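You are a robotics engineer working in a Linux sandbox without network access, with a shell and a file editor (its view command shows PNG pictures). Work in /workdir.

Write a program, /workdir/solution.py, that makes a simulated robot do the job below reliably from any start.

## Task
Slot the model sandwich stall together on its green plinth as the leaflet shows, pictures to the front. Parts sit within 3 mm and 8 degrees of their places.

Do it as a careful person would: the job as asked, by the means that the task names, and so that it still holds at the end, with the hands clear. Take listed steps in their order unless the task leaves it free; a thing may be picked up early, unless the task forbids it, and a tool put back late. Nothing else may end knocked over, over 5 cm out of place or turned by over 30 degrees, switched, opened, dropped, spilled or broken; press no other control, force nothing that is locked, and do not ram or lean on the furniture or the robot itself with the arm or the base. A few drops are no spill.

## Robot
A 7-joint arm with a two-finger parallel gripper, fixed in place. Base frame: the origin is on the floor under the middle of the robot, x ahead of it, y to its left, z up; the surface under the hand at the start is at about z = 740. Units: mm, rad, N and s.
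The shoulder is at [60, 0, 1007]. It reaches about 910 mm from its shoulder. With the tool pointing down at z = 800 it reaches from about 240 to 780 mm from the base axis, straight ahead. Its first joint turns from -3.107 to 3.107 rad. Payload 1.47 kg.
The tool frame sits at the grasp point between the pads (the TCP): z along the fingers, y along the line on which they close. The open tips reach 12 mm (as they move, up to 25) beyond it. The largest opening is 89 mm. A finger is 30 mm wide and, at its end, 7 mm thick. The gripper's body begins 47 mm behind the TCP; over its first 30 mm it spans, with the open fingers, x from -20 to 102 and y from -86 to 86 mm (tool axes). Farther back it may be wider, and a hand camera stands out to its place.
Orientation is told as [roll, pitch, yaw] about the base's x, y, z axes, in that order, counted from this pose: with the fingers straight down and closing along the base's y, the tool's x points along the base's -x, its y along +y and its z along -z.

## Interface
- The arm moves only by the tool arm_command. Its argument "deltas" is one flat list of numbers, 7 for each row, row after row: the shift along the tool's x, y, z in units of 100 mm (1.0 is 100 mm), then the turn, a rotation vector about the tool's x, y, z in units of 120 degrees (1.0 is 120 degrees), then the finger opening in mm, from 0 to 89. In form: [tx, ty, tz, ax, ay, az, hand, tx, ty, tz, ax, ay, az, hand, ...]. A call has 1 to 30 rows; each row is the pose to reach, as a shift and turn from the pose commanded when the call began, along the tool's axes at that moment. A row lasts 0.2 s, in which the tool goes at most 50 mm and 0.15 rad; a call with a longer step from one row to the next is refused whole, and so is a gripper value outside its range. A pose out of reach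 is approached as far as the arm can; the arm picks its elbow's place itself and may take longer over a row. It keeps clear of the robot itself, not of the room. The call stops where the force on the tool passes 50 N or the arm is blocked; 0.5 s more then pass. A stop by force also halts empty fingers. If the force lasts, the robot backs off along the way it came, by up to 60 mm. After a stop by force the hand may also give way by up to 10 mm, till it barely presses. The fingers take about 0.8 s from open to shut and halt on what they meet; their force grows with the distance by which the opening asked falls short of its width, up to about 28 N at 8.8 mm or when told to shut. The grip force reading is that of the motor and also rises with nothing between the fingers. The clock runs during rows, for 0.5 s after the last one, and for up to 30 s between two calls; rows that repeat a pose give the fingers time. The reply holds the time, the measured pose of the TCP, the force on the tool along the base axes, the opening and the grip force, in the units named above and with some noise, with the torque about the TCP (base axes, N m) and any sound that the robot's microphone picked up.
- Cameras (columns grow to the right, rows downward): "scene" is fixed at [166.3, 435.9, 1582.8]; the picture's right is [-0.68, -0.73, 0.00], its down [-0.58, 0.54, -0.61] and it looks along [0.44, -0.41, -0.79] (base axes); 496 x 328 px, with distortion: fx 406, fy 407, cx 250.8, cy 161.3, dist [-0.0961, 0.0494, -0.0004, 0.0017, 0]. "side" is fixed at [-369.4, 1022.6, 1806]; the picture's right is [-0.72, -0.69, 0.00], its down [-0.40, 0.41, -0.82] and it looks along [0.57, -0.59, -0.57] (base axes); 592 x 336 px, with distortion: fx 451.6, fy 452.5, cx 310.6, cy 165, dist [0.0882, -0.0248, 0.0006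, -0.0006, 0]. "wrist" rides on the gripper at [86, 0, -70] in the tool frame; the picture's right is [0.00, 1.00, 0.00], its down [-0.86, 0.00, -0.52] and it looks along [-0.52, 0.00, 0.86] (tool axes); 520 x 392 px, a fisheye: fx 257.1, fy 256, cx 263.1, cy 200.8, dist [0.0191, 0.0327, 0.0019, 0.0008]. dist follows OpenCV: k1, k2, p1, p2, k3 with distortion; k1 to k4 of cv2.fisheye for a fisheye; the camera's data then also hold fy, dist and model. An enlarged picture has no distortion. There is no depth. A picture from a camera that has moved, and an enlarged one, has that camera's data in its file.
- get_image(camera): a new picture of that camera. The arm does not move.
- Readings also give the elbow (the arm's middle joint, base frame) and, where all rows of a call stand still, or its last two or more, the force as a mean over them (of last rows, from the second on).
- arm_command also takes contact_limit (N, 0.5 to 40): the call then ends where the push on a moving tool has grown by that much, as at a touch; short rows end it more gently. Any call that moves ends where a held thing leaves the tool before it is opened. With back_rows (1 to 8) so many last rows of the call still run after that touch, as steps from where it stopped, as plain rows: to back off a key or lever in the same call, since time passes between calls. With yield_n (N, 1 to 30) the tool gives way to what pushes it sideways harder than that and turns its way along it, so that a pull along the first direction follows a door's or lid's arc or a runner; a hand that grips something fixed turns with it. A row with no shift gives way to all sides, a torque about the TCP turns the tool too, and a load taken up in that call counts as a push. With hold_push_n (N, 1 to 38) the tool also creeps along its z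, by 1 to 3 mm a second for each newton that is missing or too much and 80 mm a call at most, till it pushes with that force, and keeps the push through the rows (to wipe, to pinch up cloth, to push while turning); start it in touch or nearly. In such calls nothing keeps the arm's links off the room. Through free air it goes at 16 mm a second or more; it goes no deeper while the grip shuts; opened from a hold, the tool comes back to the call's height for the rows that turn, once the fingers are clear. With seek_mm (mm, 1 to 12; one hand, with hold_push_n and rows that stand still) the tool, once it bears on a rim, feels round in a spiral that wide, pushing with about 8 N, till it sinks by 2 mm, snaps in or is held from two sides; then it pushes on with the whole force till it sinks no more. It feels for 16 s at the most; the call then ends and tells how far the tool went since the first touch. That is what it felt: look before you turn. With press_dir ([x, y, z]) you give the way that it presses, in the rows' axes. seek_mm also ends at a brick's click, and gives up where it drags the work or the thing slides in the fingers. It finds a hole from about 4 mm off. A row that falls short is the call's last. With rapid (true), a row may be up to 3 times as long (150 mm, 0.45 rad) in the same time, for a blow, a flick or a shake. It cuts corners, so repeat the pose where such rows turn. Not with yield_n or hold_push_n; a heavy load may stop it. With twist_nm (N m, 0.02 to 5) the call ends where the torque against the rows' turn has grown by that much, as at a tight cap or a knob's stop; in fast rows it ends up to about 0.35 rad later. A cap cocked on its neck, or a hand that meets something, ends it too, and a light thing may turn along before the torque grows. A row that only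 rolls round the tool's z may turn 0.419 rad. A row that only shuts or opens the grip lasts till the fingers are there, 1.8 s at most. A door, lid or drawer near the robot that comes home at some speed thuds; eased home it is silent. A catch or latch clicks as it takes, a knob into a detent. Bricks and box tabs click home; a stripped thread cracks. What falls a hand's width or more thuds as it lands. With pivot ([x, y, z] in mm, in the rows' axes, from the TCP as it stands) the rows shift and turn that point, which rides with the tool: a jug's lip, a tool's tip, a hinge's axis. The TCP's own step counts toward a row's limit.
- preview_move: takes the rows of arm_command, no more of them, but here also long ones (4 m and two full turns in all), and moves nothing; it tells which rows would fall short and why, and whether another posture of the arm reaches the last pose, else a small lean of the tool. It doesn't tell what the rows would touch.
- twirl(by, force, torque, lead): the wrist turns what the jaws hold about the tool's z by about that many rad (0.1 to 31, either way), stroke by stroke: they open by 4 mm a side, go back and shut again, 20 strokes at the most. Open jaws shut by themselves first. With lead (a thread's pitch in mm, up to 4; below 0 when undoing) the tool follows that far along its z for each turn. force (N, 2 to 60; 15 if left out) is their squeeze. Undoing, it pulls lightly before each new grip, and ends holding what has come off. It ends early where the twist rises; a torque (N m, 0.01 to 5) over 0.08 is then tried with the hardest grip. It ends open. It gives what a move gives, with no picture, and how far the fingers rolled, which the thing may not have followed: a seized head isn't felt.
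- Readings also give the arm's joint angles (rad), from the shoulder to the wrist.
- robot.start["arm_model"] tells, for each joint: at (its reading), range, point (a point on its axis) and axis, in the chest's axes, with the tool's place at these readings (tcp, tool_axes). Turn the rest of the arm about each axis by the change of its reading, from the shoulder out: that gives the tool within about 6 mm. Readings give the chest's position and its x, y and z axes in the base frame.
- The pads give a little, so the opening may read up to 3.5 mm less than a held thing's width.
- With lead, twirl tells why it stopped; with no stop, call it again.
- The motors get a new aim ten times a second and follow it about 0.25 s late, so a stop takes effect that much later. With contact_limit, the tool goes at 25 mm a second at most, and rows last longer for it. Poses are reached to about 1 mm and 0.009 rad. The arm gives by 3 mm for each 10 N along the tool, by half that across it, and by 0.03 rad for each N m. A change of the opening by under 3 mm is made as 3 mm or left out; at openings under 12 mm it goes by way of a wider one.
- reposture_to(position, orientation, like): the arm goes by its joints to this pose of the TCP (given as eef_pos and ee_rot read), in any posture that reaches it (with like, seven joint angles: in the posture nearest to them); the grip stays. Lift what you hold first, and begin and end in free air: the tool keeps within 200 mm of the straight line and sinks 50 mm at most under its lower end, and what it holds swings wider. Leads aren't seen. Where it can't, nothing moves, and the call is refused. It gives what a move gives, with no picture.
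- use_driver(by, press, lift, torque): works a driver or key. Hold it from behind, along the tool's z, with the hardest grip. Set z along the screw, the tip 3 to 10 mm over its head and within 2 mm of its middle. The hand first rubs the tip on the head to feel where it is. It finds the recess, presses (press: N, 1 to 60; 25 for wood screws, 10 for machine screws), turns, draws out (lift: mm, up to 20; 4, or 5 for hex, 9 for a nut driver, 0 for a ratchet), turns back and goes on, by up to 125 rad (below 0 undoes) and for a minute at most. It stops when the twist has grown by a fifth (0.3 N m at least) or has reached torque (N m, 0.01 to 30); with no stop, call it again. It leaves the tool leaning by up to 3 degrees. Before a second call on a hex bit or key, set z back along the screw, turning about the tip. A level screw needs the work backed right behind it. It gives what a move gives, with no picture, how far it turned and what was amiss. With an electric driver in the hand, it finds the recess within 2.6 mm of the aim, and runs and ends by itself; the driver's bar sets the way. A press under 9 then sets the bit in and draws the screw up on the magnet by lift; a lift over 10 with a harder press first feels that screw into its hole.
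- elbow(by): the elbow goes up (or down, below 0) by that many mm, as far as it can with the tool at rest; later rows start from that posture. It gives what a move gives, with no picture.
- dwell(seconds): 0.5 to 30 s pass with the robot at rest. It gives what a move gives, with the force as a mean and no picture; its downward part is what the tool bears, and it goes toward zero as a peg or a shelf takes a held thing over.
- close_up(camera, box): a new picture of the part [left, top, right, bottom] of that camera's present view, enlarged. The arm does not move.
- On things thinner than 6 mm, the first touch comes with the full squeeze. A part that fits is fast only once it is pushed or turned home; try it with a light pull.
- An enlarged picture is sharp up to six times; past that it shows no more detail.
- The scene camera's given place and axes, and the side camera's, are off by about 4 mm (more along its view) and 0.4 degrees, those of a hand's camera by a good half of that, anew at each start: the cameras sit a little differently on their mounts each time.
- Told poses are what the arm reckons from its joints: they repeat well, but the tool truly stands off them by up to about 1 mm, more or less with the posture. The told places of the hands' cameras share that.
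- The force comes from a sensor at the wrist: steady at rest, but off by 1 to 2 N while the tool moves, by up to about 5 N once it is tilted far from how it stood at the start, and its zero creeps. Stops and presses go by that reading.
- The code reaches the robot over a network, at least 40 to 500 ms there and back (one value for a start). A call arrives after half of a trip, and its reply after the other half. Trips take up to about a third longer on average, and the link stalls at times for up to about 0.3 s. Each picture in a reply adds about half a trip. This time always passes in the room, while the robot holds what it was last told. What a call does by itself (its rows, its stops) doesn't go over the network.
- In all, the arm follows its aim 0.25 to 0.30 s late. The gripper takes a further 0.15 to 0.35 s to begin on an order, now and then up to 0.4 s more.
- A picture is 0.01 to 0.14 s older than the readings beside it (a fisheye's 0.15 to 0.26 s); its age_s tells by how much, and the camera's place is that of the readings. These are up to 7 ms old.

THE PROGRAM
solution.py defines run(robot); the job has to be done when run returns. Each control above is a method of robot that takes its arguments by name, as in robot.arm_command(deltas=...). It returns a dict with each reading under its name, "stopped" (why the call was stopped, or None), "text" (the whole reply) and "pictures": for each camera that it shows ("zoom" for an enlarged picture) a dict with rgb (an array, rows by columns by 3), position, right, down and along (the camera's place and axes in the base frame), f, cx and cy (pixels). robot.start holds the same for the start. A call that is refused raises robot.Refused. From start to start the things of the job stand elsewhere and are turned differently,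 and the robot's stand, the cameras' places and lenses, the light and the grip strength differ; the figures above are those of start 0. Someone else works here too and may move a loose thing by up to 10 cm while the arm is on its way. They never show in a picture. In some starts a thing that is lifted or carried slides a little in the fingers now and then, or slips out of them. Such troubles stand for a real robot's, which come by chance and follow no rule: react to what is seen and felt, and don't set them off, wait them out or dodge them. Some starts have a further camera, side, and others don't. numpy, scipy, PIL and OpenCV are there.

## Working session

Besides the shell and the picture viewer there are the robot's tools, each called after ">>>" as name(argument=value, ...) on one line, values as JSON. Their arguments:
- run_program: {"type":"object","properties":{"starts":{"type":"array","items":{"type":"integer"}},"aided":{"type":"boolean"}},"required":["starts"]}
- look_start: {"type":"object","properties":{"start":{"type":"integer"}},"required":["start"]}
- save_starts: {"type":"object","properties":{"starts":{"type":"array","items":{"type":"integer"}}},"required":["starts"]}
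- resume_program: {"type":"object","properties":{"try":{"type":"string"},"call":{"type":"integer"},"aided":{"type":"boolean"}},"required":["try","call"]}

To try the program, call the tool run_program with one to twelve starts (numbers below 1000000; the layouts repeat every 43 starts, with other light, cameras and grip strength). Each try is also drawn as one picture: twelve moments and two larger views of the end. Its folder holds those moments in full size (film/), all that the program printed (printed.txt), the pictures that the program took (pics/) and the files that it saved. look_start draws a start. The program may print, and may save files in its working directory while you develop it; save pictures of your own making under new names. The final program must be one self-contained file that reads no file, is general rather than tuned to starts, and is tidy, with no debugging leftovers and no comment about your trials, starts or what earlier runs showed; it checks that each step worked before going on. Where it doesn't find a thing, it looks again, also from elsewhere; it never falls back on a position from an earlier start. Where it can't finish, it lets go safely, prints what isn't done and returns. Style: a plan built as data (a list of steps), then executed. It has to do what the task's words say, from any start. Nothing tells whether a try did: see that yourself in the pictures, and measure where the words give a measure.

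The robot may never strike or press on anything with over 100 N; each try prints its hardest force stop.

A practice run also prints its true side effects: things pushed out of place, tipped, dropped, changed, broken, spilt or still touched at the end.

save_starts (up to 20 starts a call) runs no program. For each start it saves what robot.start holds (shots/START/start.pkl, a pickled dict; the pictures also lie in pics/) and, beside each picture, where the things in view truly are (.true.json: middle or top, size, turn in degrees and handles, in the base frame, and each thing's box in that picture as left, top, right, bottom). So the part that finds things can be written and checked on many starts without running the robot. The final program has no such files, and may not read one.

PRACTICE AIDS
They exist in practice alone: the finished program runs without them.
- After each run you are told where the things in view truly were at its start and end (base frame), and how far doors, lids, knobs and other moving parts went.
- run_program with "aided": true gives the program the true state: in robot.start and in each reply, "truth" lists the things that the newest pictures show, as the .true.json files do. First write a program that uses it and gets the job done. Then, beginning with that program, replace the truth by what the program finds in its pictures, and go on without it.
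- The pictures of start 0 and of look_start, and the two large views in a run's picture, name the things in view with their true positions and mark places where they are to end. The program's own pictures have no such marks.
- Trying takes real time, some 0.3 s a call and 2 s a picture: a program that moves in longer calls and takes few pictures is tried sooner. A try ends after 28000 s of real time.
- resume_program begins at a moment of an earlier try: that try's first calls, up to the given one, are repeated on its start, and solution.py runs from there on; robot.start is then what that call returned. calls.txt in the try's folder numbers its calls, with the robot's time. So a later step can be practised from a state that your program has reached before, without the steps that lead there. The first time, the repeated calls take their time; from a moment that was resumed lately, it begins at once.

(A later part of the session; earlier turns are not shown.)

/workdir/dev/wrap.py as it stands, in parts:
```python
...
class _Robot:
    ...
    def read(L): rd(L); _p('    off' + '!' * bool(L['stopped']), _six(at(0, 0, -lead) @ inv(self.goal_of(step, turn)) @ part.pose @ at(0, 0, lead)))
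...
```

>>> run_program(starts=[4,10,11,13,14,16,29,21], aided=true)

```text
start 4: the program ran to its end; ended at 426 s after 178 calls; force stops 0; side effects: none; picture: runs/015_start4/film.png
truly, at the start (base frame, mm): stall back wall middle [685.0, 215.0, 788.0], turned -90.0 degrees; stall side wall middle [600.0, 255.0, 791.0], turned -90.0 degrees; stall side wall middle [685.0, -225.0, 791.0], turned -90.0 degrees; dotted stall panel middle [600.0, -185.0, 770.0], turned -90.0 degrees; model chalkboard middle [515.0, -130.0, 771.0], turned -90.0 degrees; dark tree half middle [685.0, -150.0, 787.0], turned -90.0 degrees; stall counter middle [680.0, -60.0, 769.0], turned -90.0 degrees; striped stall roof middle [679.0, 67.0, 774.0], turned -90.0 degrees; stall sign middle [515.0, 215.0, 767.0], turned -90.0 degrees; pale tree half middle [600.0, 175.0, 780.0], turned -90.0 degrees; model table middle [515.0, -180.0, 764.0], turned -90.0 degrees; model parasol middle [515.0, -238.0, 783.0], turned -90.0 degrees
truly, at the end (base frame, mm): stall back wall middle [595.0, 54.0, 804.0], turned -90.0 degrees; stall side wall middle [572.0, 101.0, 807.0], turned -179.0 degrees; stall side wall middle [572.0, 8.0, 807.0], turned -180.0 degrees; dotted stall panel middle [548.0, 54.0, 786.0], turned -90.0 degrees; model chalkboard middle [508.0, 92.0, 787.0], turned -90.0 degrees; dark tree half middle [578.0, -52.0, 803.0], turned -90.0 degrees; stall counter middle [548.0, 54.0, 807.0], turned -90.0 degrees; striped stall roof middle [567.0, 54.0, 848.0], turned -90.0 degrees; stall sign middle [568.0, 54.0, 870.0], turned -90.0 degrees; pale tree half middle [578.0, -51.0, 808.0], turned 180.0 degrees; model table middle [519.0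, -44.0, 780.0], turned 173.0 degrees; model parasol middle [520.0, -45.0, 818.0], turned 105.0 degrees; stall plinth middle [550.0, 15.0, 764.0], turned -90.0 degrees; stall parts board middle [595.0, 15.0, 756.0], turned -90.0 degrees; stall leaflet middle [871.0, -22.0, 873.0], turned -89.0 degrees
fitted: back wall
fitted: left wall
fitted: right wall
fitted: dotted panel
fitted: counter
fitted: roof
fitted: sign
fitted: dark tree
fitted: pale tree
fitted: table
fitted: parasol
fitted: chalkboard
calls 178 time 426.2 pics 29 cpu 27

start 10: the program ran to its end; ended at 434 s after 188 calls; force stops 0; side effects: none; picture: runs/015_start10/film.png
truly, at the start (base frame, mm): stall back wall middle [735.0, 265.0, 788.0], turned -90.0 degrees; stall side wall middle [650.0, 305.0, 791.0], turned -90.0 degrees; stall side wall middle [735.0, -175.0, 791.0], turned -90.0 degrees; dotted stall panel middle [650.0, -135.0, 770.0], turned -90.0 degrees; model chalkboard middle [565.0, -80.0, 771.0], turned -90.0 degrees; dark tree half middle [735.0, -100.0, 787.0], turned -90.0 degrees; stall counter middle [730.0, -10.0, 769.0], turned -90.0 degrees; striped stall roof middle [729.0, 117.0, 774.0], turned -90.0 degrees; stall sign middle [565.0, 265.0, 767.0], turned -90.0 degrees; pale tree half middle [650.0, 225.0, 780.0], turned -90.0 degrees; model table middle [565.0, -130.0, 764.0], turned -90.0 degrees; model parasol middle [565.0, -188.0, 783.0], turned -90.0 degrees; stall plinth middle [600.0, 65.0, 764.0], turned -90.0 degrees
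truly, at the end (base frame, mm): stall back wall middle [645.0, 105.0, 804.0], turned -90.0 degrees; stall side wall middle [622.0, 152.0, 807.0], turned 180.0 degrees; stall side wall middle [621.0, 59.0, 807.0], turned -180.0 degrees; dotted stall panel middle [598.0, 106.0, 786.0], turned -90.0 degrees; model chalkboard middle [558.0, 144.0, 787.0], turned -90.0 degrees; dark tree half middle [628.0, 0.0, 803.0], turned -91.0 degrees; stall counter middle [598.0, 106.0, 807.0], turned -90.0 degrees; striped stall roof middle [617.0, 106.0, 848.0], turned -90.0 degrees; stall sign middle [618.0, 106.0, 870.0], turned -90.0 degrees; pale tree half middle [627.0, 0.0, 808.0], turned 179.0 degrees; model table middle [569.0, 7.0, 780.0], turned 173.0 degrees; model parasol middle [569.0, 8.0, 818.0], turned 45.0 degrees; stall plinth middle [600.0, 65.0, 764.0], turned -90.0 degrees; stall parts board middle [645.0, 65.0, 756.0], turned -90.0 degrees; stall leaflet middle [903.0, 46.0, 873.0], turned -90.0 degrees; yellow napkin middle [730.0, 541.0, 763.0], its own corners [[683.0, 555.0, 740.0], [653.0, 506.0, 792.0], [830.0, 519.0, 768.0], [771.0, 505.0, 740.0]], 20% lying open
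fitted: back wall
fitted: left wall
fitted: right wall
fitted: dotted panel
fitted: counter
fitted: roof
fitted: sign
fitted: dark tree
fitted: pale tree
fitted: table
fitted: parasol
fitted: chalkboard
calls 188 time 433.9 pics 29 cpu 27

start 11: the program ran to its end; ended at 186 s after 100 calls; force stops 0; side effects: stall side1 is still touched; picture: runs/015_start11/film.png
truly, at the start (base frame, mm): stall back wall middle [735.0, 215.0, 788.0], turned -90.0 degrees; stall side wall middle [650.0, 255.0, 791.0], turned -90.0 degrees; stall side wall middle [735.0, -225.0, 791.0], turned -90.0 degrees; dotted stall panel middle [650.0, -185.0, 770.0], turned -90.0 degrees; model chalkboard middle [565.0, -130.0, 771.0], turned -90.0 degrees; dark tree half middle [735.0, -150.0, 787.0], turned -90.0 degrees; stall counter middle [730.0, -60.0, 769.0], turned -90.0 degrees; striped stall roof middle [729.0, 67.0, 774.0], turned -90.0 degrees; stall sign middle [565.0, 215.0, 767.0], turned -90.0 degrees; pale tree half middle [650.0, 175.0, 780.0], turned -90.0 degrees; model table middle [565.0, -180.0, 764.0], turned -90.0 degrees; model parasol middle [565.0, -238.0, 783.0], turned -90.0 degrees; stall plinth middle [600.0, 15.0, 764.0], turned -90.0 degrees; stall parts board middle [645.0, 15.0, 756.0], turned -90.0 degrees
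truly, at the end (base frame, mm): stall back wall middle [645.0, 56.0, 804.0], turned -90.0 degrees; stall side wall middle [622.0, 103.0, 807.0], turned 180.0 degrees; stall side wall middle [621.0, 9.0, 810.0], turned 180.0 degrees; dotted stall panel middle [650.0, -185.0, 770.0], turned -90.0 degrees; model chalkboard middle [565.0, -130.0, 771.0], turned -90.0 degrees; dark tree half middle [735.0, -150.0, 787.0], turned -90.0 degrees; stall counter middle [730.0, -60.0, 769.0], turned -90.0 degrees; striped stall roof middle [729.0, 67.0, 774.0], turned -90.0 degrees; stall sign middle [565.0, 215.0, 767.0], turned -90.0 degrees; pale tree half middle [650.0, 175.0, 780.0], turned -90.0 degrees; model table middle [565.0, -180.0, 764.0], turned -90.0 degrees; model parasol middle [565.0, -238.0, 783.0], turned -90.0 degrees; stall plinth middle [600.0, 16.0, 764.0], turned -90.0 degrees; stall parts board middle [645.0, 15.0, 756.0], turned -90.0 degrees; stall leaflet middle [902.0, -14.0, 873.0], turned -87.0 degrees
fitted: back wall
fitted: left wall
Traceback (most recent call last):
  File "solution.py", line 1292, in run
    try: _run0(_Robot(robot))
         ~~~~~^^^^^^^^^^^^^^^
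  File "solution.py", line 1215, in run
    job.do(step)
    ~~~~~~^^^^^^
  File "solution.py", line 1180, in do
    self.seat(step, part, grip)
    ~~~~~~~~~^^^^^^^^^^^^^^^^^^
  File "solution.py", line 1271, in g
    r = f(self, *a, **k)
  File "solution.py", line 1115, in seat
    self.feel_in(step, part, turn)
    ~~~~~~~~~~~~^^^^^^^^^^^^^^^^^^
  File "solution.py", line 1287, in _feel
    try: return _fi(self, step, part, turn, *a)
                ~~~^^^^^^^^^^^^^^^^^^^^^^^^^^^^
  File "solution.py", line 1162, in feel_in
    raise Trouble(f"the {part.name} does not go in")
<run_path>.Trouble: the right wall does not go in

calls 100 time 185.7 pics 11 cpu 15

start 13: the program ran to its end; ended at 153 s after 84 calls; force stops 0; side effects: stall side0 is still touched; picture: runs/015_start13/film.png
truly, at the start (base frame, mm): stall back wall middle [685.0, 315.0, 788.0], turned -90.0 degrees; stall side wall middle [600.0, 355.0, 791.0], turned -90.0 degrees; stall side wall middle [685.0, -125.0, 791.0], turned -90.0 degrees; dotted stall panel middle [600.0, -85.0, 770.0], turned -90.0 degrees; model chalkboard middle [515.0, -30.0, 771.0], turned -90.0 degrees; dark tree half middle [685.0, -50.0, 787.0], turned -90.0 degrees; stall counter middle [680.0, 40.0, 769.0], turned -90.0 degrees; striped stall roof middle [679.0, 167.0, 774.0], turned -90.0 degrees; stall sign middle [515.0, 315.0, 767.0], turned -90.0 degrees; pale tree half middle [600.0, 275.0, 780.0], turned -90.0 degrees; model table middle [515.0, -80.0, 764.0], turned -90.0 degrees; model parasol middle [515.0, -138.0, 783.0], turned -90.0 degrees; stall plinth middle [550.0, 115.0, 764.0], turned -90.0 degrees; stall parts board middle [595.0, 115.0, 756.0], turned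 -90.0 degrees
truly, at the end (base frame, mm): stall back wall middle [595.0, 154.0, 804.0], turned -90.0 degrees; stall side wall middle [571.0, 200.0, 809.0], turned 180.0 degrees; stall side wall middle [685.0, -125.0, 791.0], turned -90.0 degrees; dotted stall panel middle [600.0, -85.0, 770.0], turned -90.0 degrees; model chalkboard middle [515.0, -30.0, 771.0], turned -90.0 degrees; dark tree half middle [685.0, -50.0, 787.0], turned -90.0 degrees; stall counter middle [680.0, 40.0, 769.0], turned -90.0 degrees; striped stall roof middle [679.0, 167.0, 774.0], turned -90.0 degrees; stall sign middle [515.0, 315.0, 767.0], turned -90.0 degrees; pale tree half middle [600.0, 275.0, 780.0], turned -90.0 degrees; model table middle [515.0, -80.0, 764.0], turned -90.0 degrees; model parasol middle [515.0, -138.0, 783.0], turned -90.0 degrees; stall plinth middle [550.0, 114.0, 764.0], turned -90.0 degrees; stall parts board middle [595.0, 115.0, 756.0], turned -90.0 degrees; stall leaflet middle [849.0, 96.0, 873.0], turned -92.0 degrees; yellow napkin middle [680.0, 591.0, 763.0], its own corners [[633.0, 605.0, 740.0], [603.0, 556.0, 792.0], [780.0, 569.0, 768.0], [721.0, 555.0, 740.0]], 20% lying open
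fitted: back wall
Traceback (most recent call last):
  File "solution.py", line 1292, in run
    try: _run0(_Robot(robot))
         ~~~~~^^^^^^^^^^^^^^^
  File "solution.py", line 1215, in run
    job.do(step)
    ~~~~~~^^^^^^
  File "solution.py", line 1180, in do
    self.seat(step, part, grip)
    ~~~~~~~~~^^^^^^^^^^^^^^^^^^
  File "solution.py", line 1271, in g
    r = f(self, *a, **k)
  File "solution.py", line 1115, in seat
    self.feel_in(step, part, turn)
    ~~~~~~~~~~~~^^^^^^^^^^^^^^^^^^
  File "solution.py", line 1287, in _feel
    try: return _fi(self, step, part, turn, *a)
                ~~~^^^^^^^^^^^^^^^^^^^^^^^^^^^^
  File "solution.py", line 1162, in feel_in
    raise Trouble(f"the {part.name} does not go in")
<run_path>.Trouble: the left wall does not go in

calls 84 time 153.2 pics 9 cpu 12

start 14: the program ran to its end; ended at 302 s after 153 calls; force stops 0; side effects: stall sign is still touched; picture: runs/015_start14/film.png
truly, at the start (base frame, mm): stall back wall middle [685.0, 315.0, 788.0], turned -90.0 degrees; stall side wall middle [600.0, 355.0, 791.0], turned -90.0 degrees; stall side wall middle [685.0, -125.0, 791.0], turned -90.0 degrees; dotted stall panel middle [600.0, -85.0, 770.0], turned -90.0 degrees; model chalkboard middle [515.0, -30.0, 771.0], turned -90.0 degrees; dark tree half middle [685.0, -50.0, 787.0], turned -90.0 degrees; stall counter middle [680.0, 40.0, 769.0], turned -90.0 degrees; striped stall roof middle [679.0, 167.0, 774.0], turned -90.0 degrees; stall sign middle [515.0, 315.0, 767.0], turned -90.0 degrees; pale tree half middle [600.0, 275.0, 780.0], turned -90.0 degrees; model table middle [515.0, -80.0, 764.0], turned -90.0 degrees; model parasol middle [515.0, -138.0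, 783.0], turned -90.0 degrees; stall plinth middle [550.0, 115.0, 764.0], turned -90.0 degrees; stall parts board middle [595.0, 115.0, 756.0], turned -90.0 degrees
truly, at the end (base frame, mm): stall back wall middle [598.0, 155.0, 804.0], turned -90.0 degrees; stall side wall middle [575.0, 202.0, 809.0], turned 180.0 degrees; stall side wall middle [575.0, 109.0, 809.0], turned 180.0 degrees; dotted stall panel middle [548.0, 155.0, 786.0], turned -90.0 degrees; model chalkboard middle [515.0, -30.0, 771.0], turned -90.0 degrees; dark tree half middle [685.0, -50.0, 787.0], turned -90.0 degrees; stall counter middle [548.0, 155.0, 807.0], turned -90.0 degrees; striped stall roof middle [574.0, 155.0, 850.0], turned -90.0 degrees; stall sign middle [568.0, 154.0, 874.0], turned -90.0 degrees; pale tree half middle [600.0, 275.0, 780.0], turned -90.0 degrees; model table middle [515.0, -80.0, 764.0], turned -90.0 degrees; model parasol middle [515.0, -138.0, 783.0], turned -90.0 degrees; stall plinth middle [550.0, 115.0, 764.0], turned -90.0 degrees; stall parts board middle [595.0, 115.0, 756.0], turned -90.0 degrees; stall leaflet middle [851.0, 96.0, 873.0], turned -90.0 degrees
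fitted: back wall
fitted: left wall
fitted: right wall
fitted: dotted panel
fitted: counter
fitted: roof
Traceback (most recent call last):
  File "solution.py", line 1292, in run
    try: _run0(_Robot(robot))
         ~~~~~^^^^^^^^^^^^^^^
  File "solution.py", line 1215, in run
    job.do(step)
    ~~~~~~^^^^^^
  File "solution.py", line 1180, in do
    self.seat(step, part, grip)
    ~~~~~~~~~^^^^^^^^^^^^^^^^^^
  File "solution.py", line 1271, in g
    r = f(self, *a, **k)
  File "solution.py", line 1115, in seat
    self.feel_in(step, part, turn)
    ~~~~~~~~~~~~^^^^^^^^^^^^^^^^^^
  File "solution.py", line 1287, in _feel
    try: return _fi(self, step, part, turn, *a)
                ~~~^^^^^^^^^^^^^^^^^^^^^^^^^^^^
  File "solution.py", line 1162, in feel_in
    raise Trouble(f"the {part.name} does not go in")
<run_path>.Trouble: the sign does not go in

calls 153 time 302.0 pics 19 cpu 20

start 16: the program ran to its end; ended at 488 s after 189 calls; force stops 0; side effects: none; picture: runs/015_start16/film.png
truly, at the start (base frame, mm): stall back wall middle [685.0, 215.0, 788.0], turned -90.0 degrees; stall side wall middle [600.0, 255.0, 791.0], turned -90.0 degrees; stall side wall middle [685.0, -225.0, 791.0], turned -90.0 degrees; dotted stall panel middle [600.0, -185.0, 770.0], turned -90.0 degrees; model chalkboard middle [515.0, -130.0, 771.0], turned -90.0 degrees; dark tree half middle [685.0, -150.0, 787.0], turned -90.0 degrees; stall counter middle [680.0, -60.0, 769.0], turned -90.0 degrees; striped stall roof middle [679.0, 67.0, 774.0], turned -90.0 degrees; stall sign middle [515.0, 215.0, 767.0], turned -90.0 degrees; pale tree half middle [600.0, 175.0, 780.0], turned -90.0 degrees; model table middle [515.0, -180.0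, 764.0], turned -90.0 degrees; model parasol middle [515.0, -238.0, 783.0], turned -90.0 degrees; stall plinth middle [550.0, 15.0, 764.0], turned -90.0 degrees; stall parts board middle [595.0, 15.0, 756.0], turned -90.0 degrees
truly, at the end (base frame, mm): stall back wall middle [595.0, 54.0, 804.0], turned -90.0 degrees; stall side wall middle [572.0, 101.0, 807.0], turned 180.0 degrees; stall side wall middle [572.0, 8.0, 807.0], turned 180.0 degrees; dotted stall panel middle [548.0, 55.0, 786.0], turned -90.0 degrees; model chalkboard middle [508.0, 92.0, 787.0], turned -89.0 degrees; dark tree half middle [577.0, -52.0, 803.0], turned -90.0 degrees; stall counter middle [548.0, 54.0, 807.0], turned -90.0 degrees; striped stall roof middle [568.0, 55.0, 848.0], turned -90.0 degrees; stall sign middle [569.0, 54.0, 870.0], turned -90.0 degrees; pale tree half middle [577.0, -52.0, 808.0], turned -180.0 degrees; model table middle [519.0, -44.0, 780.0], turned 170.0 degrees; model parasol middle [519.0, -44.0, 817.0], turned 90.0 degrees; stall plinth middle [550.0, 14.0, 764.0], turned -90.0 degrees; stall parts board middle [595.0, 15.0, 756.0], turned -90.0 degrees; stall leaflet middle [857.0, -32.0, 873.0], turned -92.0 degrees; yellow napkin middle [680.0, 491.0, 763.0], its own corners [[633.0, 505.0, 740.0], [603.0, 456.0, 792.0], [780.0, 469.0, 768.0], [721.0, 455.0, 740.0]], 20% lying open
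fitted: back wall
fitted: left wall
fitted: right wall
fitted: dotted panel
fitted: counter
fitted: roof
fitted: sign
fitted: dark tree
fitted: pale tree
fitted: table
fitted: parasol
fitted: chalkboard
calls 189 time 487.4 pics 29 cpu 28

start 29: the program ran to its end; ended at 346 s after 135 calls; force stops 0; side effects: none; picture: runs/015_start29/film.png
truly, at the start (base frame, mm): stall back wall middle [735.0, 415.0, 788.0], turned -90.0 degrees; stall side wall middle [650.0, 455.0, 791.0], turned -90.0 degrees; stall side wall middle [735.0, -25.0, 791.0], turned -90.0 degrees; dotted stall panel middle [650.0, 15.0, 770.0], turned -90.0 degrees; model chalkboard middle [565.0, 70.0, 771.0], turned -90.0 degrees; dark tree half middle [735.0, 50.0, 787.0], turned -90.0 degrees; stall counter middle [730.0, 140.0, 769.0], turned -90.0 degrees; striped stall roof middle [729.0, 267.0, 774.0], turned -90.0 degrees; stall sign middle [565.0, 415.0, 767.0], turned -90.0 degrees; pale tree half middle [650.0, 375.0, 780.0], turned -90.0 degrees; model table middle [445.0, 23.0, 758.0], turned 115.0 degrees; model parasol middle [565.0, -38.0, 783.0], turned -90.0 degrees; blue napkin middle [644.0, -257.0, 764.0], its own corners [[699.0, -201.0, 779.0], [635.0, -211.0, 753.0], [592.0, -360.0, 773.0], [722.0, -285.0, 754.0]], 25% lying open
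truly, at the end (base frame, mm): stall back wall middle [645.0, 255.0, 804.0], turned -90.0 degrees; stall side wall middle [621.0, 302.0, 807.0], turned -180.0 degrees; stall side wall middle [621.0, 208.0, 807.0], turned 0.0 degrees; dotted stall panel middle [597.0, 255.0, 786.0], turned -90.0 degrees; model chalkboard middle [565.0, 70.0, 771.0], turned -90.0 degrees; dark tree half middle [628.0, 150.0, 803.0], turned -90.0 degrees; stall counter middle [597.0, 255.0, 807.0], turned -90.0 degrees; striped stall roof middle [616.0, 255.0, 848.0], turned -90.0 degrees; stall sign middle [617.0, 256.0, 870.0], turned -90.0 degrees; pale tree half middle [628.0, 150.0, 808.0], turned 0.0 degrees; model table middle [445.0, 23.0, 758.0], turned 115.0 degrees; model parasol middle [565.0, -38.0, 782.0], turned -90.0 degrees; stall plinth middle [600.0, 215.0, 764.0], turned -90.0 degrees; stall parts board middle [645.0, 215.0, 756.0], turned -90.0 degrees; blue napkin middle [644.0, -257.0, 764.0], its own corners [[699.0, -201.0, 779.0], [635.0, -211.0, 753.0], [592.0, -360.0, 773.0], [722.0, -285.0, 754.0]], 25% lying open; stall leaflet middle [890.0, 221.0, 873.0], turned -90.0 degrees
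fitted: back wall
fitted: left wall
fitted: right wall
fitted: dotted panel
fitted: counter
fitted: roof
fitted: sign
fitted: dark tree
fitted: pale tree
Traceback (most recent call last):
  File "solution.py", line 1292, in run
    try: _run0(_Robot(robot))
         ~~~~~^^^^^^^^^^^^^^^
  File "solution.py", line 1215, in run
    job.do(step)
    ~~~~~~^^^^^^
  File "solution.py", line 1179, in do
    self.pick(part, grip)
    ~~~~~~~~~^^^^^^^^^^^^
  File "solution.py", line 1271, in g
    r = f(self, *a, **k)
  File "solution.py", line 1089, in pick
    raise Trouble(f"the {part.name} is not where it was")
<run_path>.Trouble: the table is not where it was

calls 135 time 345.8 pics 24 cpu 26

start 21: the program ran to its end; ended at 361 s after 150 calls; force stops 0; side effects: none; picture: runs/015_start21/film.png
truly, at the start (base frame, mm): stall back wall middle [685.0, 415.0, 788.0], turned -90.0 degrees; stall side wall middle [600.0, 455.0, 791.0], turned -90.0 degrees; stall side wall middle [685.0, -25.0, 791.0], turned -90.0 degrees; dotted stall panel middle [600.0, 15.0, 770.0], turned -90.0 degrees; model chalkboard middle [515.0, 70.0, 771.0], turned -90.0 degrees; dark tree half middle [685.0, 50.0, 787.0], turned -90.0 degrees; stall counter middle [680.0, 140.0, 769.0], turned -90.0 degrees; striped stall roof middle [679.0, 267.0, 774.0], turned -90.0 degrees; stall sign middle [515.0, 415.0, 767.0], turned -90.0 degrees; pale tree half middle [600.0, 375.0, 780.0], turned -90.0 degrees; model table middle [515.0, 20.0, 764.0], turned -90.0 degrees; model parasol middle [498.0, -62.0, 765.0], turned 100.0 degrees; stall plinth middle [550.0, 215.0, 764.0], turned -90.0 degrees; stall parts board middle [595.0, 215.0, 756.0], turned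 -90.0 degrees
truly, at the end (base frame, mm): stall back wall middle [595.0, 255.0, 804.0], turned -90.0 degrees; stall side wall middle [572.0, 302.0, 807.0], turned -180.0 degrees; stall side wall middle [572.0, 209.0, 807.0], turned 0.0 degrees; dotted stall panel middle [548.0, 255.0, 786.0], turned -90.0 degrees; model chalkboard middle [515.0, 70.0, 771.0], turned -90.0 degrees; dark tree half middle [578.0, 149.0, 803.0], turned -90.0 degrees; stall counter middle [548.0, 256.0, 807.0], turned -90.0 degrees; striped stall roof middle [567.0, 255.0, 848.0], turned -89.0 degrees; stall sign middle [568.0, 255.0, 870.0], turned -89.0 degrees; pale tree half middle [578.0, 149.0, 808.0], turned 0.0 degrees; model table middle [519.0, 157.0, 780.0], turned 157.0 degrees; model parasol middle [498.0, -62.0, 765.0], turned 100.0 degrees; stall plinth middle [550.0, 215.0, 764.0], turned -90.0 degrees; stall parts board middle [595.0, 215.0, 756.0], turned -90.0 degrees; stall leaflet middle [852.0, 204.0, 873.0], turned -93.0 degrees; blue napkin middle [594.0, -257.0, 764.0], its own corners [[649.0, -201.0, 779.0], [585.0, -211.0, 753.0], [542.0, -360.0, 773.0], [672.0, -285.0, 754.0]], 25% lying open
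fitted: back wall
fitted: left wall
fitted: right wall
fitted: dotted panel
fitted: counter
fitted: roof
fitted: sign
fitted: dark tree
fitted: pale tree
fitted: table
Traceback (most recent call last):
  File "solution.py", line 1292, in run
    try: _run0(_Robot(robot))
         ~~~~~^^^^^^^^^^^^^^^
  File "solution.py", line 1215, in run
    job.do(step)
    ~~~~~~^^^^^^
  File "solution.py", line 1179, in do
    self.pick(part, grip)
    ~~~~~~~~~^^^^^^^^^^^^
  File "solution.py", line 1271, in g
    r = f(self, *a, **k)
  File "solution.py", line 1085, in pick
    raise Trouble(f"there is no way to the {part.name}")
<run_path>.Trouble: there is no way to the parasol

calls 150 time 360.7 pics 25 cpu 26
```

```bash
cd /workdir; grep -h "<< cal" runs/015*/trace.txt; for r in 11 13; do echo == $r; grep -v "@" runs/015_start$r/trace.txt | grep -v ">> \(pick\|release\|choose\)" | grep -v "    off \[" | cut -c1-150 | sed -n '/<< calib/,/Traceback/p'; done
```

```text
[13 36] << calibrate (array([-1.79, -0.46,  0.87,  0.06, -0.07, -0.01]), array([598.97,  64.17, 772.16,  -0.  ,   0.  , -90.02])) cpu 1.5
[11 29] << calibrate (array([ 0.2 , -0.29,  1.17, -0.04, -0.02, -0.01]), array([599.81,  14.68, 771.65,   0.  ,   0.  , -90.02])) cpu 1.7
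[11 28] << calibrate (array([-1.82,  1.27, -0.9 , -0.04, -0.09, -0.03]), array([549.78, 114.46, 772.07,   0.  ,   0.  , -90.  ])) cpu 1.4
[11 26] << calibrate (array([ 1.06, -1.48, -0.88,  0.06,  0.16,  0.08]), array([549.8 , 114.61, 771.46,  -0.  ,   0.  , -90.  ])) cpu 1.2
[13 41] << calibrate (array([-0.3 , -0.14,  2.05,  0.02,  0.07,  0.04]), array([550.26,  15.52, 771.97,  -0.  ,  -0.  , -89.71])) cpu 1.3
[11 26] << calibrate (array([-0.8 ,  1.29,  3.34,  0.09,  0.04,  0.04]), array([549.47, 214.96, 771.13,  -0.  ,   0.  , -90.24])) cpu 1.4
[12 36] << calibrate (array([-0.07, -0.55,  0.19, -0.12,  0.01,  0.01]), array([599.92, 214.47, 771.27,   0.  ,   0.  , -89.78])) cpu 1.5
[11 28] << calibrate (array([-0.69, -2.43,  0.77,  0.17, -0.19, -0.1 ]), array([549.66,  14.93, 771.2 ,  -0.  ,  -0.  , -89.82])) cpu 1.5
== 11
[11 29] << calibrate (array([ 0.2 , -0.29,  1.17, -0.04, -0.02, -0.01]), array([599.81,  14.68, 771.65,   0.  ,   0.  , -90.02])) cpu 1.7
[11 29] << choose (array([-0.,  0., 77.,  0., -0.,  0.]), 3) cpu 0.0
[14 39]   fit#6 v[5] q=0.99 back wall:[ 0.3  -0.02  0.01 -0.24 -0.01 -0.06]
[18 47] >> seat back wall
[20 52]    TRUTH back wall* true[635.  56. 822.] y-90.0 t0 err[ 0.4 -1.3 -0.8]
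[20 52]   fit#7 v[6] q=1.00 plinth:[ 0.11 -0.09 -0.    0.   -0.   -0.05]
[20 52]   fit#8 v[6] q=1.00 back wall:[-0.36 -0.05  0.02 -0.13  0.    0.02]
[22 57]     off! [-0.07  0.56 -0.23  0.13  0.04 -0.1 ]
[24 61] << choose (array([-0.,  0., 80.,  0., -0.,  0.]), 3) cpu 0.0
[26 65]   fit#9 v[7] q=0.97 left wall:[ 0.52  0.12  0.01 -0.19  0.02 -0.21]
[30 73] >> seat left wall
[33 84]    TRUTH left wall* true[618. 115. 826.] y179.0 t0 err[-0.6 -0.8 -0.8]
[33 84]   fit#10 v[8] q=1.00 plinth:[ 0.  -0.3 -0.  -0.   0.   0. ]
[33 84]   fit#11 v[8] q=1.00 left wall:[-0.19 -0.04  0.03 -0.13  0.1   0.01]
[35 88]     off! [-0.28 -0.42 -0.04 -0.07  0.07  0.04]
[37 92] << choose (array([-0.,  0., 80.,  0., -0.,  0.]), 3) cpu 0.0
[40 100]   fit#12 v[9] q=0.95 right wall:[ 0.56  0.45  0.01 -0.07  0.02 -0.03]
[44 108] >> seat right wall
[47 120]    TRUTH right wall* true[618.  -4. 820.] y180.0 t1 err[-0.5 -0.5  4.3]
[47 120]   fit#13 v[10] q=1.00 plinth:[-0.1   0.31 -0.    0.   -0.   -0.06]
[47 120]   fit#14 v[10] q=0.90 right wall:[-0.39 -0.08 -0.01 -0.15 -0.04  0.01]
[50 124]     off! [ 0.05  0.79 14.91  0.08 -0.11 -0.09]
[52 128]     off! [-0.45 -0.11  5.11  0.08 -0.11 -0.09]
[55 131]     off! [-0.15  0.49  5.21  0.08 -0.11 -0.09]
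[58 135]     off! [ 0.16  0.38  5.21  0.19 -0.05 -0.09]
[61 138]     off! [-0.55 -0.41  5.01  0.08 -0.11 -0.09]
[64 142]     off! [-0.25  0.07  5.11  0.19 -0.11 -0.09]
[68 147]     off! [ 0.36 -0.22  5.01  0.19 -0.11 -0.09]
[71 150]     off! [ 0.26 -0.82  5.11  0.19 -0.11 -0.09]
[76 157]     off! [-0.35  1.3   5.11  0.02 -0.11 -0.09]
[79 160]     off! [-0.25  0.79  5.21  0.08 -0.11 -0.09]
[83 165]     off! [-0.2  -0.91  5.11  0.08  0.18  0.03]
[87 170]     off! [ 1.2   0.64  5.01 -0.21  0.18 -0.09]
[90 174]     off! [ 1.08 -0.37  5.21 -0.15  0.07 -0.09]
[96 181]     off! [ 0.08 -1.79  4.91 -0.04  0.07  0.03]
[99 185]     off! [ 0.2  -0.47  5.11 -0.15  0.18 -0.09]
[100 186] Traceback (most recent call last):
== 13
[11 28] << calibrate (array([-1.82,  1.27, -0.9 , -0.04, -0.09, -0.03]), array([549.78, 114.46, 772.07,   0.  ,   0.  , -90.  ])) cpu 1.4
[11 28] << choose (array([-0.,  0., 77.,  0., -0.,  0.]), 3) cpu 0.0
[14 38]   fit#6 v[5] q=0.95 back wall:[-0.09  0.24  0.   -0.11 -0.02 -0.03]
[18 47] >> seat back wall
[20 51]    TRUTH back wall* true[585. 155. 821.] y-90.0 t0 err[ 0.4 -0.7 -0.1]
[20 51]   fit#7 v[6] q=1.00 plinth:[-0.13 -0.09  0.    0.    0.   -0.04]
[20 51]   fit#8 v[6] q=0.88 back wall:[ 0.12 -0.25  0.01 -0.04 -0.07  0.09]
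[22 56]     off! [-0.34  0.47 -0.18  0.21  0.08  0.02]
[24 60] << choose (array([-0.,  0., 80.,  0., -0.,  0.]), 3) cpu 0.0
[26 64]   fit#9 v[7] q=0.97 left wall:[-0.27  0.4   0.   -0.18 -0.01 -0.06]
[30 72] >> seat left wall
[33 83]    TRUTH left wall* true[568. 214. 825.] y-180.0 t0 err[-0.1 -1.   0.1]
[33 83]   fit#10 v[8] q=1.00 plinth:[-0.08 -0.23  0.    0.    0.   -0.02]
[33 83]   fit#11 v[8] q=0.99 left wall:[-0.1  -0.25  0.   -0.02 -0.11  0.1 ]
[35 88]     off! [ 0.17  0.18  4.58  0.34 -0.15 -0.15]
[39 93]     off! [ 0.3  -0.26  4.68  0.06  0.02 -0.15]
[42 97]     off! [ 0.35  0.51  4.48  0.17 -0.27 -0.15]
[45 101]     off! [-0.24 -0.19  4.78  0.17 -0.21 -0.15]
[51 109]     off! [-0.48 -0.63  4.78 -0.11  0.14 -0.09]
[54 113]     off! [ 0.12  0.17  4.58 -0.11  0.14 -0.09]
[59 120]     off! [ 0.17  0.95  4.78 -0.06 -0.15 -0.04]
[63 125]     off! [-0.44 -0.94  4.98 -0.06  0.36 -0.04]
[67 131]     off! [-1.46  0.59  4.88 -0.23  0.25 -0.09]
[70 135]     off! [ 0.84 -0.33  4.58 -0.11  0.25 -0.04]
[73 139]     off! [ 0.64 -1.34  4.78 -0.06  0.25 -0.04]
[76 143]     off! [ 0.37  0.47  4.58 -0.11 -0.15 -0.04]
[80 148]     off! [-1.01  1.86  4.68 -0.11 -0.04 -0.04]
[83 152]     off! [-0.01  1.46  4.58 -0.06 -0.04 -0.04]
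[84 153] Traceback (most recent call last):
```

```bash
cd /workdir; grep -v "@" runs/015_start14/trace.txt | grep -v ">> \(pick\|release\|choose\)" | grep -v "    off \[" | cut -c1-230 | sed -n '/<< calib/,/Traceback/p' | head -60
```

```text
[11 26] << calibrate (array([ 1.06, -1.48, -0.88,  0.06,  0.16,  0.08]), array([549.8 , 114.61, 771.46,  -0.  ,   0.  , -90.  ])) cpu 1.2
[11 26] << choose (array([-0.,  0., 77.,  0., -0.,  0.]), 3) cpu 0.0
[14 35]   fit#6 v[5] q=0.99 back wall:[ 0.15  0.29  0.01  0.08 -0.01  0.01]
[18 43] >> seat back wall
[20 48]    TRUTH back wall* true[585. 155. 822.] y-90.0 t0 err[ 0.3 -0.3 -0.7]
[20 48]   fit#7 v[6] q=1.00 plinth:[ 0.13  0.24  0.   -0.    0.   -0.03]
[20 48]   fit#8 v[6] q=0.96 back wall:[-0.06 -0.1   0.02 -0.    0.01  0.04]
[23 54]     off! [ 0.47  0.05  0.29  0.09  0.05 -0.1 ]
[25 58] << choose (array([-0.,  0., 80.,  0., -0.,  0.]), 3) cpu 0.0
[27 61]   fit#9 v[7] q=0.90 left wall:[-0.06  0.45  0.01  0.19 -0.01  0.06]
[31 70] >> seat left wall
[34 80]    TRUTH left wall* true[568. 214. 825.] y-180.0 t0 err[-0.1 -0.5 -0.5]
[34 80]   fit#10 v[8] q=1.00 plinth:[-0.33 -0.57  0.    0.   -0.    0.02]
[34 80]   fit#11 v[8] q=1.00 left wall:[0.09 0.02 0.03 0.04 0.13 0.39]
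[36 85]     off! [-0.06  0.22  0.02  0.07 -0.    0.05]
[38 89] << choose (array([-0.,  0., 80.,  0., -0.,  0.]), 3) cpu 0.0
[40 96]   fit#12 v[9] q=0.91 right wall:[ 0.07  0.35  0.01 -0.06 -0.01 -0.08]
[44 104] >> seat right wall
[47 114]    TRUTH right wall* true[567.  96. 826.] y180.0 t0 err[-0.3 -0.2 -1.3]
[47 114]   fit#13 v[10] q=1.00 plinth:[ 0.27  0.06  0.    0.   -0.    0.05]
[47 114]   fit#14 v[10] q=0.98 right wall:[-0.05  0.04  0.02  0.03  0.11  0.38]
[49 119]     off! [-0.68  0.23  0.12 -0.17  0.1   0.03]
[51 123] << choose (array([-0.,  0., 45.,  0., -0.,  0.]), 3) cpu 0.1
[53 130]   fit#15 v[11] q=0.98 dotted panel:[ 0.13  0.12  0.01  0.13 -0.02 -0.  ]
[57 138] >> seat dotted panel
[59 146]    TRUTH dotted panel* true[537. 155. 804.] y-90.0 t0 err[ 0.3 -0.8 -1.4]
[59 146]   fit#16 v[12] q=1.00 plinth:[-0.23  0.45  0.   -0.    0.   -0.06]
[59 146]   fit#17 v[12] q=0.98 dotted panel:[-0.05  0.04  0.03  0.29  0.09  0.16]
[61 151]     off! [-0.27  0.15 -0.16  0.32  0.06  0.02]
[63 155] << choose (array([-0.,  0., 22.,  0., -0.,  0.]), 24) cpu 0.0
[65 159]   fit#18 v[13] q=0.98 counter:[ 0.21  0.22  0.06 -0.05 -0.1  -0.02]
[69 168] >> seat counter
[71 174]    TRUTH counter* true[524. 156. 820.] y-90.0 t0 err[ 0.7 -1.  -0.6]
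[71 174]   fit#19 v[14] q=1.00 plinth:[ 0.37 -0.06  0.   -0.    0.   -0.02]
[71 174]   fit#20 v[14] q=0.91 dotted panel:[-0.25  0.1  -0.   -0.03 -0.03  0.06]
[71 174]   fit#21 v[14] q=0.95 counter:[-0.02 -0.08  0.11 -0.06  0.05  0.01]
[76 182]     off! [-0.11  0.1   0.62  0.22  0.13 -0.23]
[78 187] << choose (array([-0.,  0., 30.,  0., -0.,  0.]), 13) cpu 0.0
[80 191]   fit#22 v[15] q=0.91 roof:[ 0.11  0.33  0.07 -0.11 -0.05  0.01]
[84 199] >> seat roof
[86 204]    TRUTH roof* true[522. 154. 869.] y-90.0 t1 err[-0.1 -0.  -0.5]
[86 204]   fit#23 v[16] q=1.00 plinth:[-0.15 -0.08  0.   -0.    0.   -0.07]
[86 204]   fit#24 v[16] q=0.99 left wall:[-0.39 -0.04  0.01 -0.03 -0.04 -0.11]
[86 204]   fit#25 v[16] q=0.97 right wall:[-0.42 -0.05  0.01  0.03 -0.05 -0.07]
[86 204]   fit#26 v[16] q=0.97 roof:[-0.17 -0.22  0.24 -0.15 -0.01  0.07]
[88 210]     off! [ 0.22  0.81 -0.06 -0.08  0.06 -0.17]
[90 214] << choose (array([-0.,  0., 37.,  0., -0.,  0.]), 3) cpu 0.0
[92 218]   fit#27 v[17] q=0.96 sign:[-0.29  0.34  0.    0.01 -0.    0.01]
[96 226] >> seat sign
[98 230]    TRUTH sign* true[556. 154. 882.] y-90.0 t0 err[0.8 0.7 5.2]
[98 230]   fit#28 v[18] q=1.00 plinth:[ 0.14 -0.14  0.    0.   -0.    0.09]
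[98 230]   fit#29 v[18] q=0.97 roof:[-0.09  1.24  0.06 -0.06 -0.09 -0.1 ]
[98 230]   fit#30 v[18] q=0.95 sign:[-0.19  0.14 -0.01  0.09 -0.02  0.37]
[100 234]     off! [-0.01 -0.4   7.19 -0.07  0.03  0.04]
[103 238]     off! [ 0.59 -0.1   6.99 -0.07  0.03  0.04]
[106 242]     off! [-0.21  0.2   7.09 -0.07  0.03  0.04]
[109 246]     off! [ 0.39  0.6   7.09 -0.07  0.03  0.04]
[113 251]     off! [ 0.29 -0.3   6.89 -0.07  0.03  0.04]
[118 257]     off! [ 0.29 -1.45  6.69 -0.01  0.03  0.04]
[124 265]     off! [ 0.39 -1.25  6.59 -0.01  0.03  0.04]
```

```bash
cd /workdir; sed -n '/pick sign/,/Traceback/p' runs/015_start14/trace.txt | grep "@" | cut -c1-150 | head -24; echo; sed -n '/pick left/,/Traceback/p' runs/015_start13/trace.txt | grep "@" | cut -c1-150 | head -12; echo; sed -n '/pick right/,/Traceback/p' runs/015_start11/trace.txt | grep "@" | cut -c1-150 | head -12; for r in 4 10 16 21 29; do echo "== $r"; grep -h "off!" runs/015_start$r/trace.txt | awk '{printf "%s ", $0}' | sed 's/\[[0-9]* [0-9]*\] *off! //g' | python3 -c "
import sys,re
print([tuple(round(float(x),1) for x in m.split()[:3]) for m in re.findall(r'\[([^\]]*)\]',sys.stdin.read())])"; done
```

```text
[91 218] @arm 13 [514.4 314.6 832.6] [  0.    0.4 -89.7] F [ 0.4 -0.3  0.1] g 12.9 0.2  
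[93 220] @arm 5 cont=5 [514.8 314.9 797.6] [  0.4   0.  -90.2] F [ 0.2 -0.2  0.4] g 12.9 0.0  
[94 222] @arm 3 cont=5 [515.  314.8 792.3] [ -0.3  -0.1 -89.7] F [ 0.3 -0.3  0.4] g 12.9 0.0  
[95 224] @arm 4 [515.  314.8 792.4] [ -0.3  -0.1 -89.7] F [ 0.2 -0.4  0.5] g 3.0 24.4  
[96 226] @arm 7 [514.9 314.6 812.2] [ -0.3  -0.1 -89.7] F [ 0.3 -0.2  0.1] g 3.0 23.9  
[97 230] @arm 16 [556.5 154.6 913.1] [ -0.1  -0.1 -90.4] F [ 0.1 -0.2  0. ] g 3.0 24.5  
[99 233] @arm 6 cont=4 [568.4 153.9 909.1] [ -0.1  -0.1 -90.4] F [-0.4 -0.3 -0.1] g 3.0 23.9  
[100 234] @arm 7 cont=4 [567.8 154.3 903.3] [ -0.2  -0.1 -90.4] F [-0.7 -0.2  0.5] g 3.0 23.4 stopped in row 5: the force on the tool changed by as mu
[101 235] @arm 1 [567.9 154.4 905.2] [ -0.1  -0.1 -90.4] F [-0.4 -0.4  0.1] g 3.0 24.3  
[102 237] @arm 3 cont=4 [568.3 153.9 906.1] [ -0.2  -0.1 -90.4] F [-0.8 -0.1  0.3] g 3.0 23.9  
[103 238] @arm 6 cont=4 [568.1 153.7 903.1] [ -0.2  -0.1 -90.4] F [-0.5 -0.3  0.7] g 3.0 23.7 stopped in row 4: the force on the tool changed by as mu
[104 239] @arm 1 [568.1 153.9 905.2] [ -0.1  -0.1 -90.4] F [-0.5 -0.4  0.4] g 3.0 23.7  
[105 240] @arm 3 cont=4 [568.5 154.8 906.2] [ -0.1  -0.1 -90.4] F [-0.6 -0.4 -0.1] g 3.0 23.7  
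[106 242] @arm 6 cont=4 [568.4 154.5 903.2] [ -0.2  -0.1 -90.4] F [-0.8 -0.3  0.5] g 3.0 24.0 stopped in row 4: the force on the tool changed by as mu
[107 243] @arm 1 [568.4 154.4 905.2] [ -0.1  -0.1 -90.4] F [-0.3 -0.4 -0.1] g 3.0 23.9  
[108 244] @arm 3 cont=4 [568.9 153.9 906.2] [ -0.2  -0.1 -90.4] F [-0.9 -0.2  0.3] g 3.0 23.8  
[109 246] @arm 6 cont=4 [568.8 153.9 903.2] [ -0.2  -0.1 -90.4] F [-0.9 -0.2  0.5] g 3.0 23.6 stopped in row 4: the force on the tool changed by as mu
[110 247] @arm 1 [569.  154.6 905.9] [ -0.2  -0.1 -90.4] F [-0.7  0.   0. ] g 3.0 24.1  
[111 248] @arm 3 cont=4 [568.9 154.4 906. ] [ -0.2  -0.1 -90.4] F [-0.8 -0.3  0.3] g 3.0 23.8  
[112 250] @arm 3 cont=4 [567.9 153.8 904.8] [ -0.1  -0.1 -90.4] F [-0.4 -0.3 -0.1] g 3.0 23.6  
[113 251] @arm 5 cont=4 [567.9 154.  903. ] [ -0.2  -0.1 -90.4] F [-0.5 -0.1  0.5] g 3.0 23.6 stopped in row 3: the force on the tool changed by as mu
[114 252] @arm 1 [567.8 153.9 905.3] [ -0.1  -0.1 -90.4] F [-0.2 -0.3  0.2] g 3.0 24.3  
[115 253] @arm 3 cont=4 [567.8 153.9 905.3] [ -0.1  -0.1 -90.4] F [-0.2 -0.3  0. ] g 3.0 24.3  
[116 254] @arm 3 cont=4 [567.1 155.8 906.1] [ -0.1  -0.1 -90.4] F [ 0.1 -0.5  0.3] g 3.0 23.6  

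[25 64] @arm 13 [598.9 354.9 877. ] [  0.2   0.2 -89.9] F [0.  0.1 0.3] g 12.7 0.0  
[27 67] @arm 6 cont=5 [599.3 355.6 840.6] [ -0.1  -0.1 -89.9] F [-0.1  0.  -0.1] g 12.7 0.0  
[28 68] @arm 3 cont=5 [600.4 354.4 836.1] [ -0.5   0.2 -90.4] F [-0.3  0.1  0.3] g 12.7 0.0  
[29 70] @arm 4 [600.2 354.2 836.2] [ -0.3   0.3 -90.4] F [ 0.1  0.  -0.3] g 2.9 25.1  
[30 72] @arm 7 [600.3 354.5 856.8] [ -0.4   0.3 -90.4] F [-0.2  0.1 -0.3] g 2.9 24.9  
[31 81] @arm 30 [565.8 214.3 923.9] [  -0.4    0.4 -179.9] F [0.1 0.2 0.1] g 2.9 25.5  
[32 83] @arm 9 [567.3 213.8 870.2] [   0.3    0.4 -179.9] F [0.1 0.3 0.1] g 2.9 24.9  
[34 86] @arm 6 cont=4 [570.1 202.  865.1] [  0.3   0.4 179.7] F [-0.2  0.1  0.2] g 2.9 25.2  
[35 88] @arm 7 cont=4 [570.6 201.8 856.4] [  0.3   0.4 179.7] F [-0.3  0.2  0.8] g 2.9 25.2 stopped in row 6: the force on the tool changed by as much
[36 89] @arm 1 [570.5 201.5 858.6] [  0.    0.7 179.7] F [-0.2 -0.3  0.2] g 2.9 24.9  
[37 90] @arm 3 cont=4 [570.2 202.2 859.5] [  0.    0.7 179.7] F [-0.1 -0.6  0.3] g 2.9 24.9  
[38 92] @arm 3 cont=4 [569.9 201.9 858.5] [  0.    0.7 179.7] F [ 0.  -0.2  0.2] g 2.9 24.8  

[38 99] @arm 30 [ 735.6 -224.4  865.2] [  0.1   0.2 -89.9] F [0.2 0.2 0.1] g 12.8 0.0  
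[39 100] @arm 1 [ 734.6 -225.7  866.6] [ -0.2  -0.2 -90. ] F [0.3 0.  0.1] g 12.8 0.1  
[41 102] @arm 5 cont=5 [ 734.8 -225.3  839.2] [ -0.3   0.5 -89.9] F [ 0.2 -0.2  0.2] g 12.8 0.1  
[42 103] @arm 3 cont=5 [ 734.4 -225.3  836.2] [ -0.1  -0.1 -90.3] F [ 0.4  0.  -0.1] g 12.8 0.1  
[43 105] @arm 4 [ 734.6 -225.3  836.2] [ -0.1  -0.1 -90.3] F [ 1.1  0.  -0.1] g 2.9 25.2  
[44 108] @arm 7 [ 734.8 -225.3  856.3] [ -0.1  -0.1 -90.3] F [ 0.4 -0.1  0. ] g 2.9 25.6  
[45 116] @arm 30 [665.  -96.1 873. ] [  -2.7    0.2 -164.6] F [0.4 0.1 0.2] g 2.9 24.5  
[46 120] @arm 18 [618.4  -4.3 869.8] [ -0.3  -0.4 179.9] F [0.3 0.2 0. ] g 2.9 25.1  
[48 122] @arm 6 cont=4 [621.2   8.  867.2] [  0.3   0.1 179.8] F [-0.1 -1.5  3.5] g 2.9 24.9  
[49 123] @arm 3 cont=4 [621.6   8.1 867.2] [  0.3  -0.2 179.6] F [-0.6 -1.3  5.4] g 2.9 25.2  
[50 124] @arm 3 cont=4 [621.6   7.9 867.2] [  0.   -0.2 179.8] F [-0.1 -0.1  0.7] g 2.9 24.7 stopped in row 2: the force on the tool changed by as muc
[51 126] @arm 3 cont=4 [622.3   8.6 865.2] [  0.   -0.2 179.8] F [ 0.1  0.  -0.2] g 2.9 25.3  
== 4
[(-0.4, 0.1, 0.4), (-0.5, -0.2, 0.7), (0.4, -0.0, 0.3), (0.3, -0.4, -0.2), (0.1, 0.6, 0.6), (0.5, -0.3, 0.4), (-0.1, -0.1, -0.4), (-0.2, -0.0, 0.4), (-0.9, -0.0, -0.2), (0.3, -0.3, 8.8), (-0.3, -0.5, 9.1), (-0.0, 0.7, -0.1), (-0.1, -0.1, 1.4), (0.2, 0.4, 0.2)]
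== 10
[(0.4, 0.3, -0.0), (-0.2, 0.0, 0.2), (-0.7, 0.0, 0.5), (-0.1, 0.5, 7.3), (-0.4, 0.2, -0.1), (-0.5, 1.0, 0.5), (-1.1, 0.4, 0.1), (0.4, -0.4, 0.0), (0.7, 0.1, 9.2), (-0.4, 0.4, 0.1), (0.3, 0.3, 0.9)]
== 16
[(-0.6, -0.4, -0.6), (0.2, -0.1, 0.3), (0.3, -0.2, -0.5), (-0.5, 0.5, 0.0), (0.1, 0.1, -0.1), (0.1, 0.5, -0.0), (-0.3, 0.8, 0.3), (-0.4, 0.4, 9.0), (-0.5, 0.1, 9.7), (-0.4, 0.3, 8.9), (0.0, 0.2, 0.5), (0.4, -0.0, -0.2), (0.1, 0.1, 8.9), (-0.4, 0.2, 0.4), (0.5, 0.5, 1.0), (0.7, 0.5, 0.1)]
== 21
[(-0.3, 0.2, 8.3), (-0.1, -0.1, 0.3), (0.2, 0.2, 0.3), (0.1, -0.1, 0.2), (-0.3, 0.2, -0.0), (-0.1, 0.6, 0.0), (0.1, 0.3, 0.3), (-0.2, 0.3, -0.1), (0.0, 0.4, 0.3), (0.4, -0.4, -0.2), (0.1, -0.6, 0.2)]
== 29
[(-0.2, 0.4, -0.3), (-0.2, 0.0, -0.5), (-0.7, -0.2, -0.1), (0.3, -0.1, -0.2), (-0.3, 0.4, 0.1), (-0.1, -0.3, 0.3), (-0.7, 0.6, -0.2), (-0.6, 0.3, -0.2), (0.5, 0.8, 0.1)]
```

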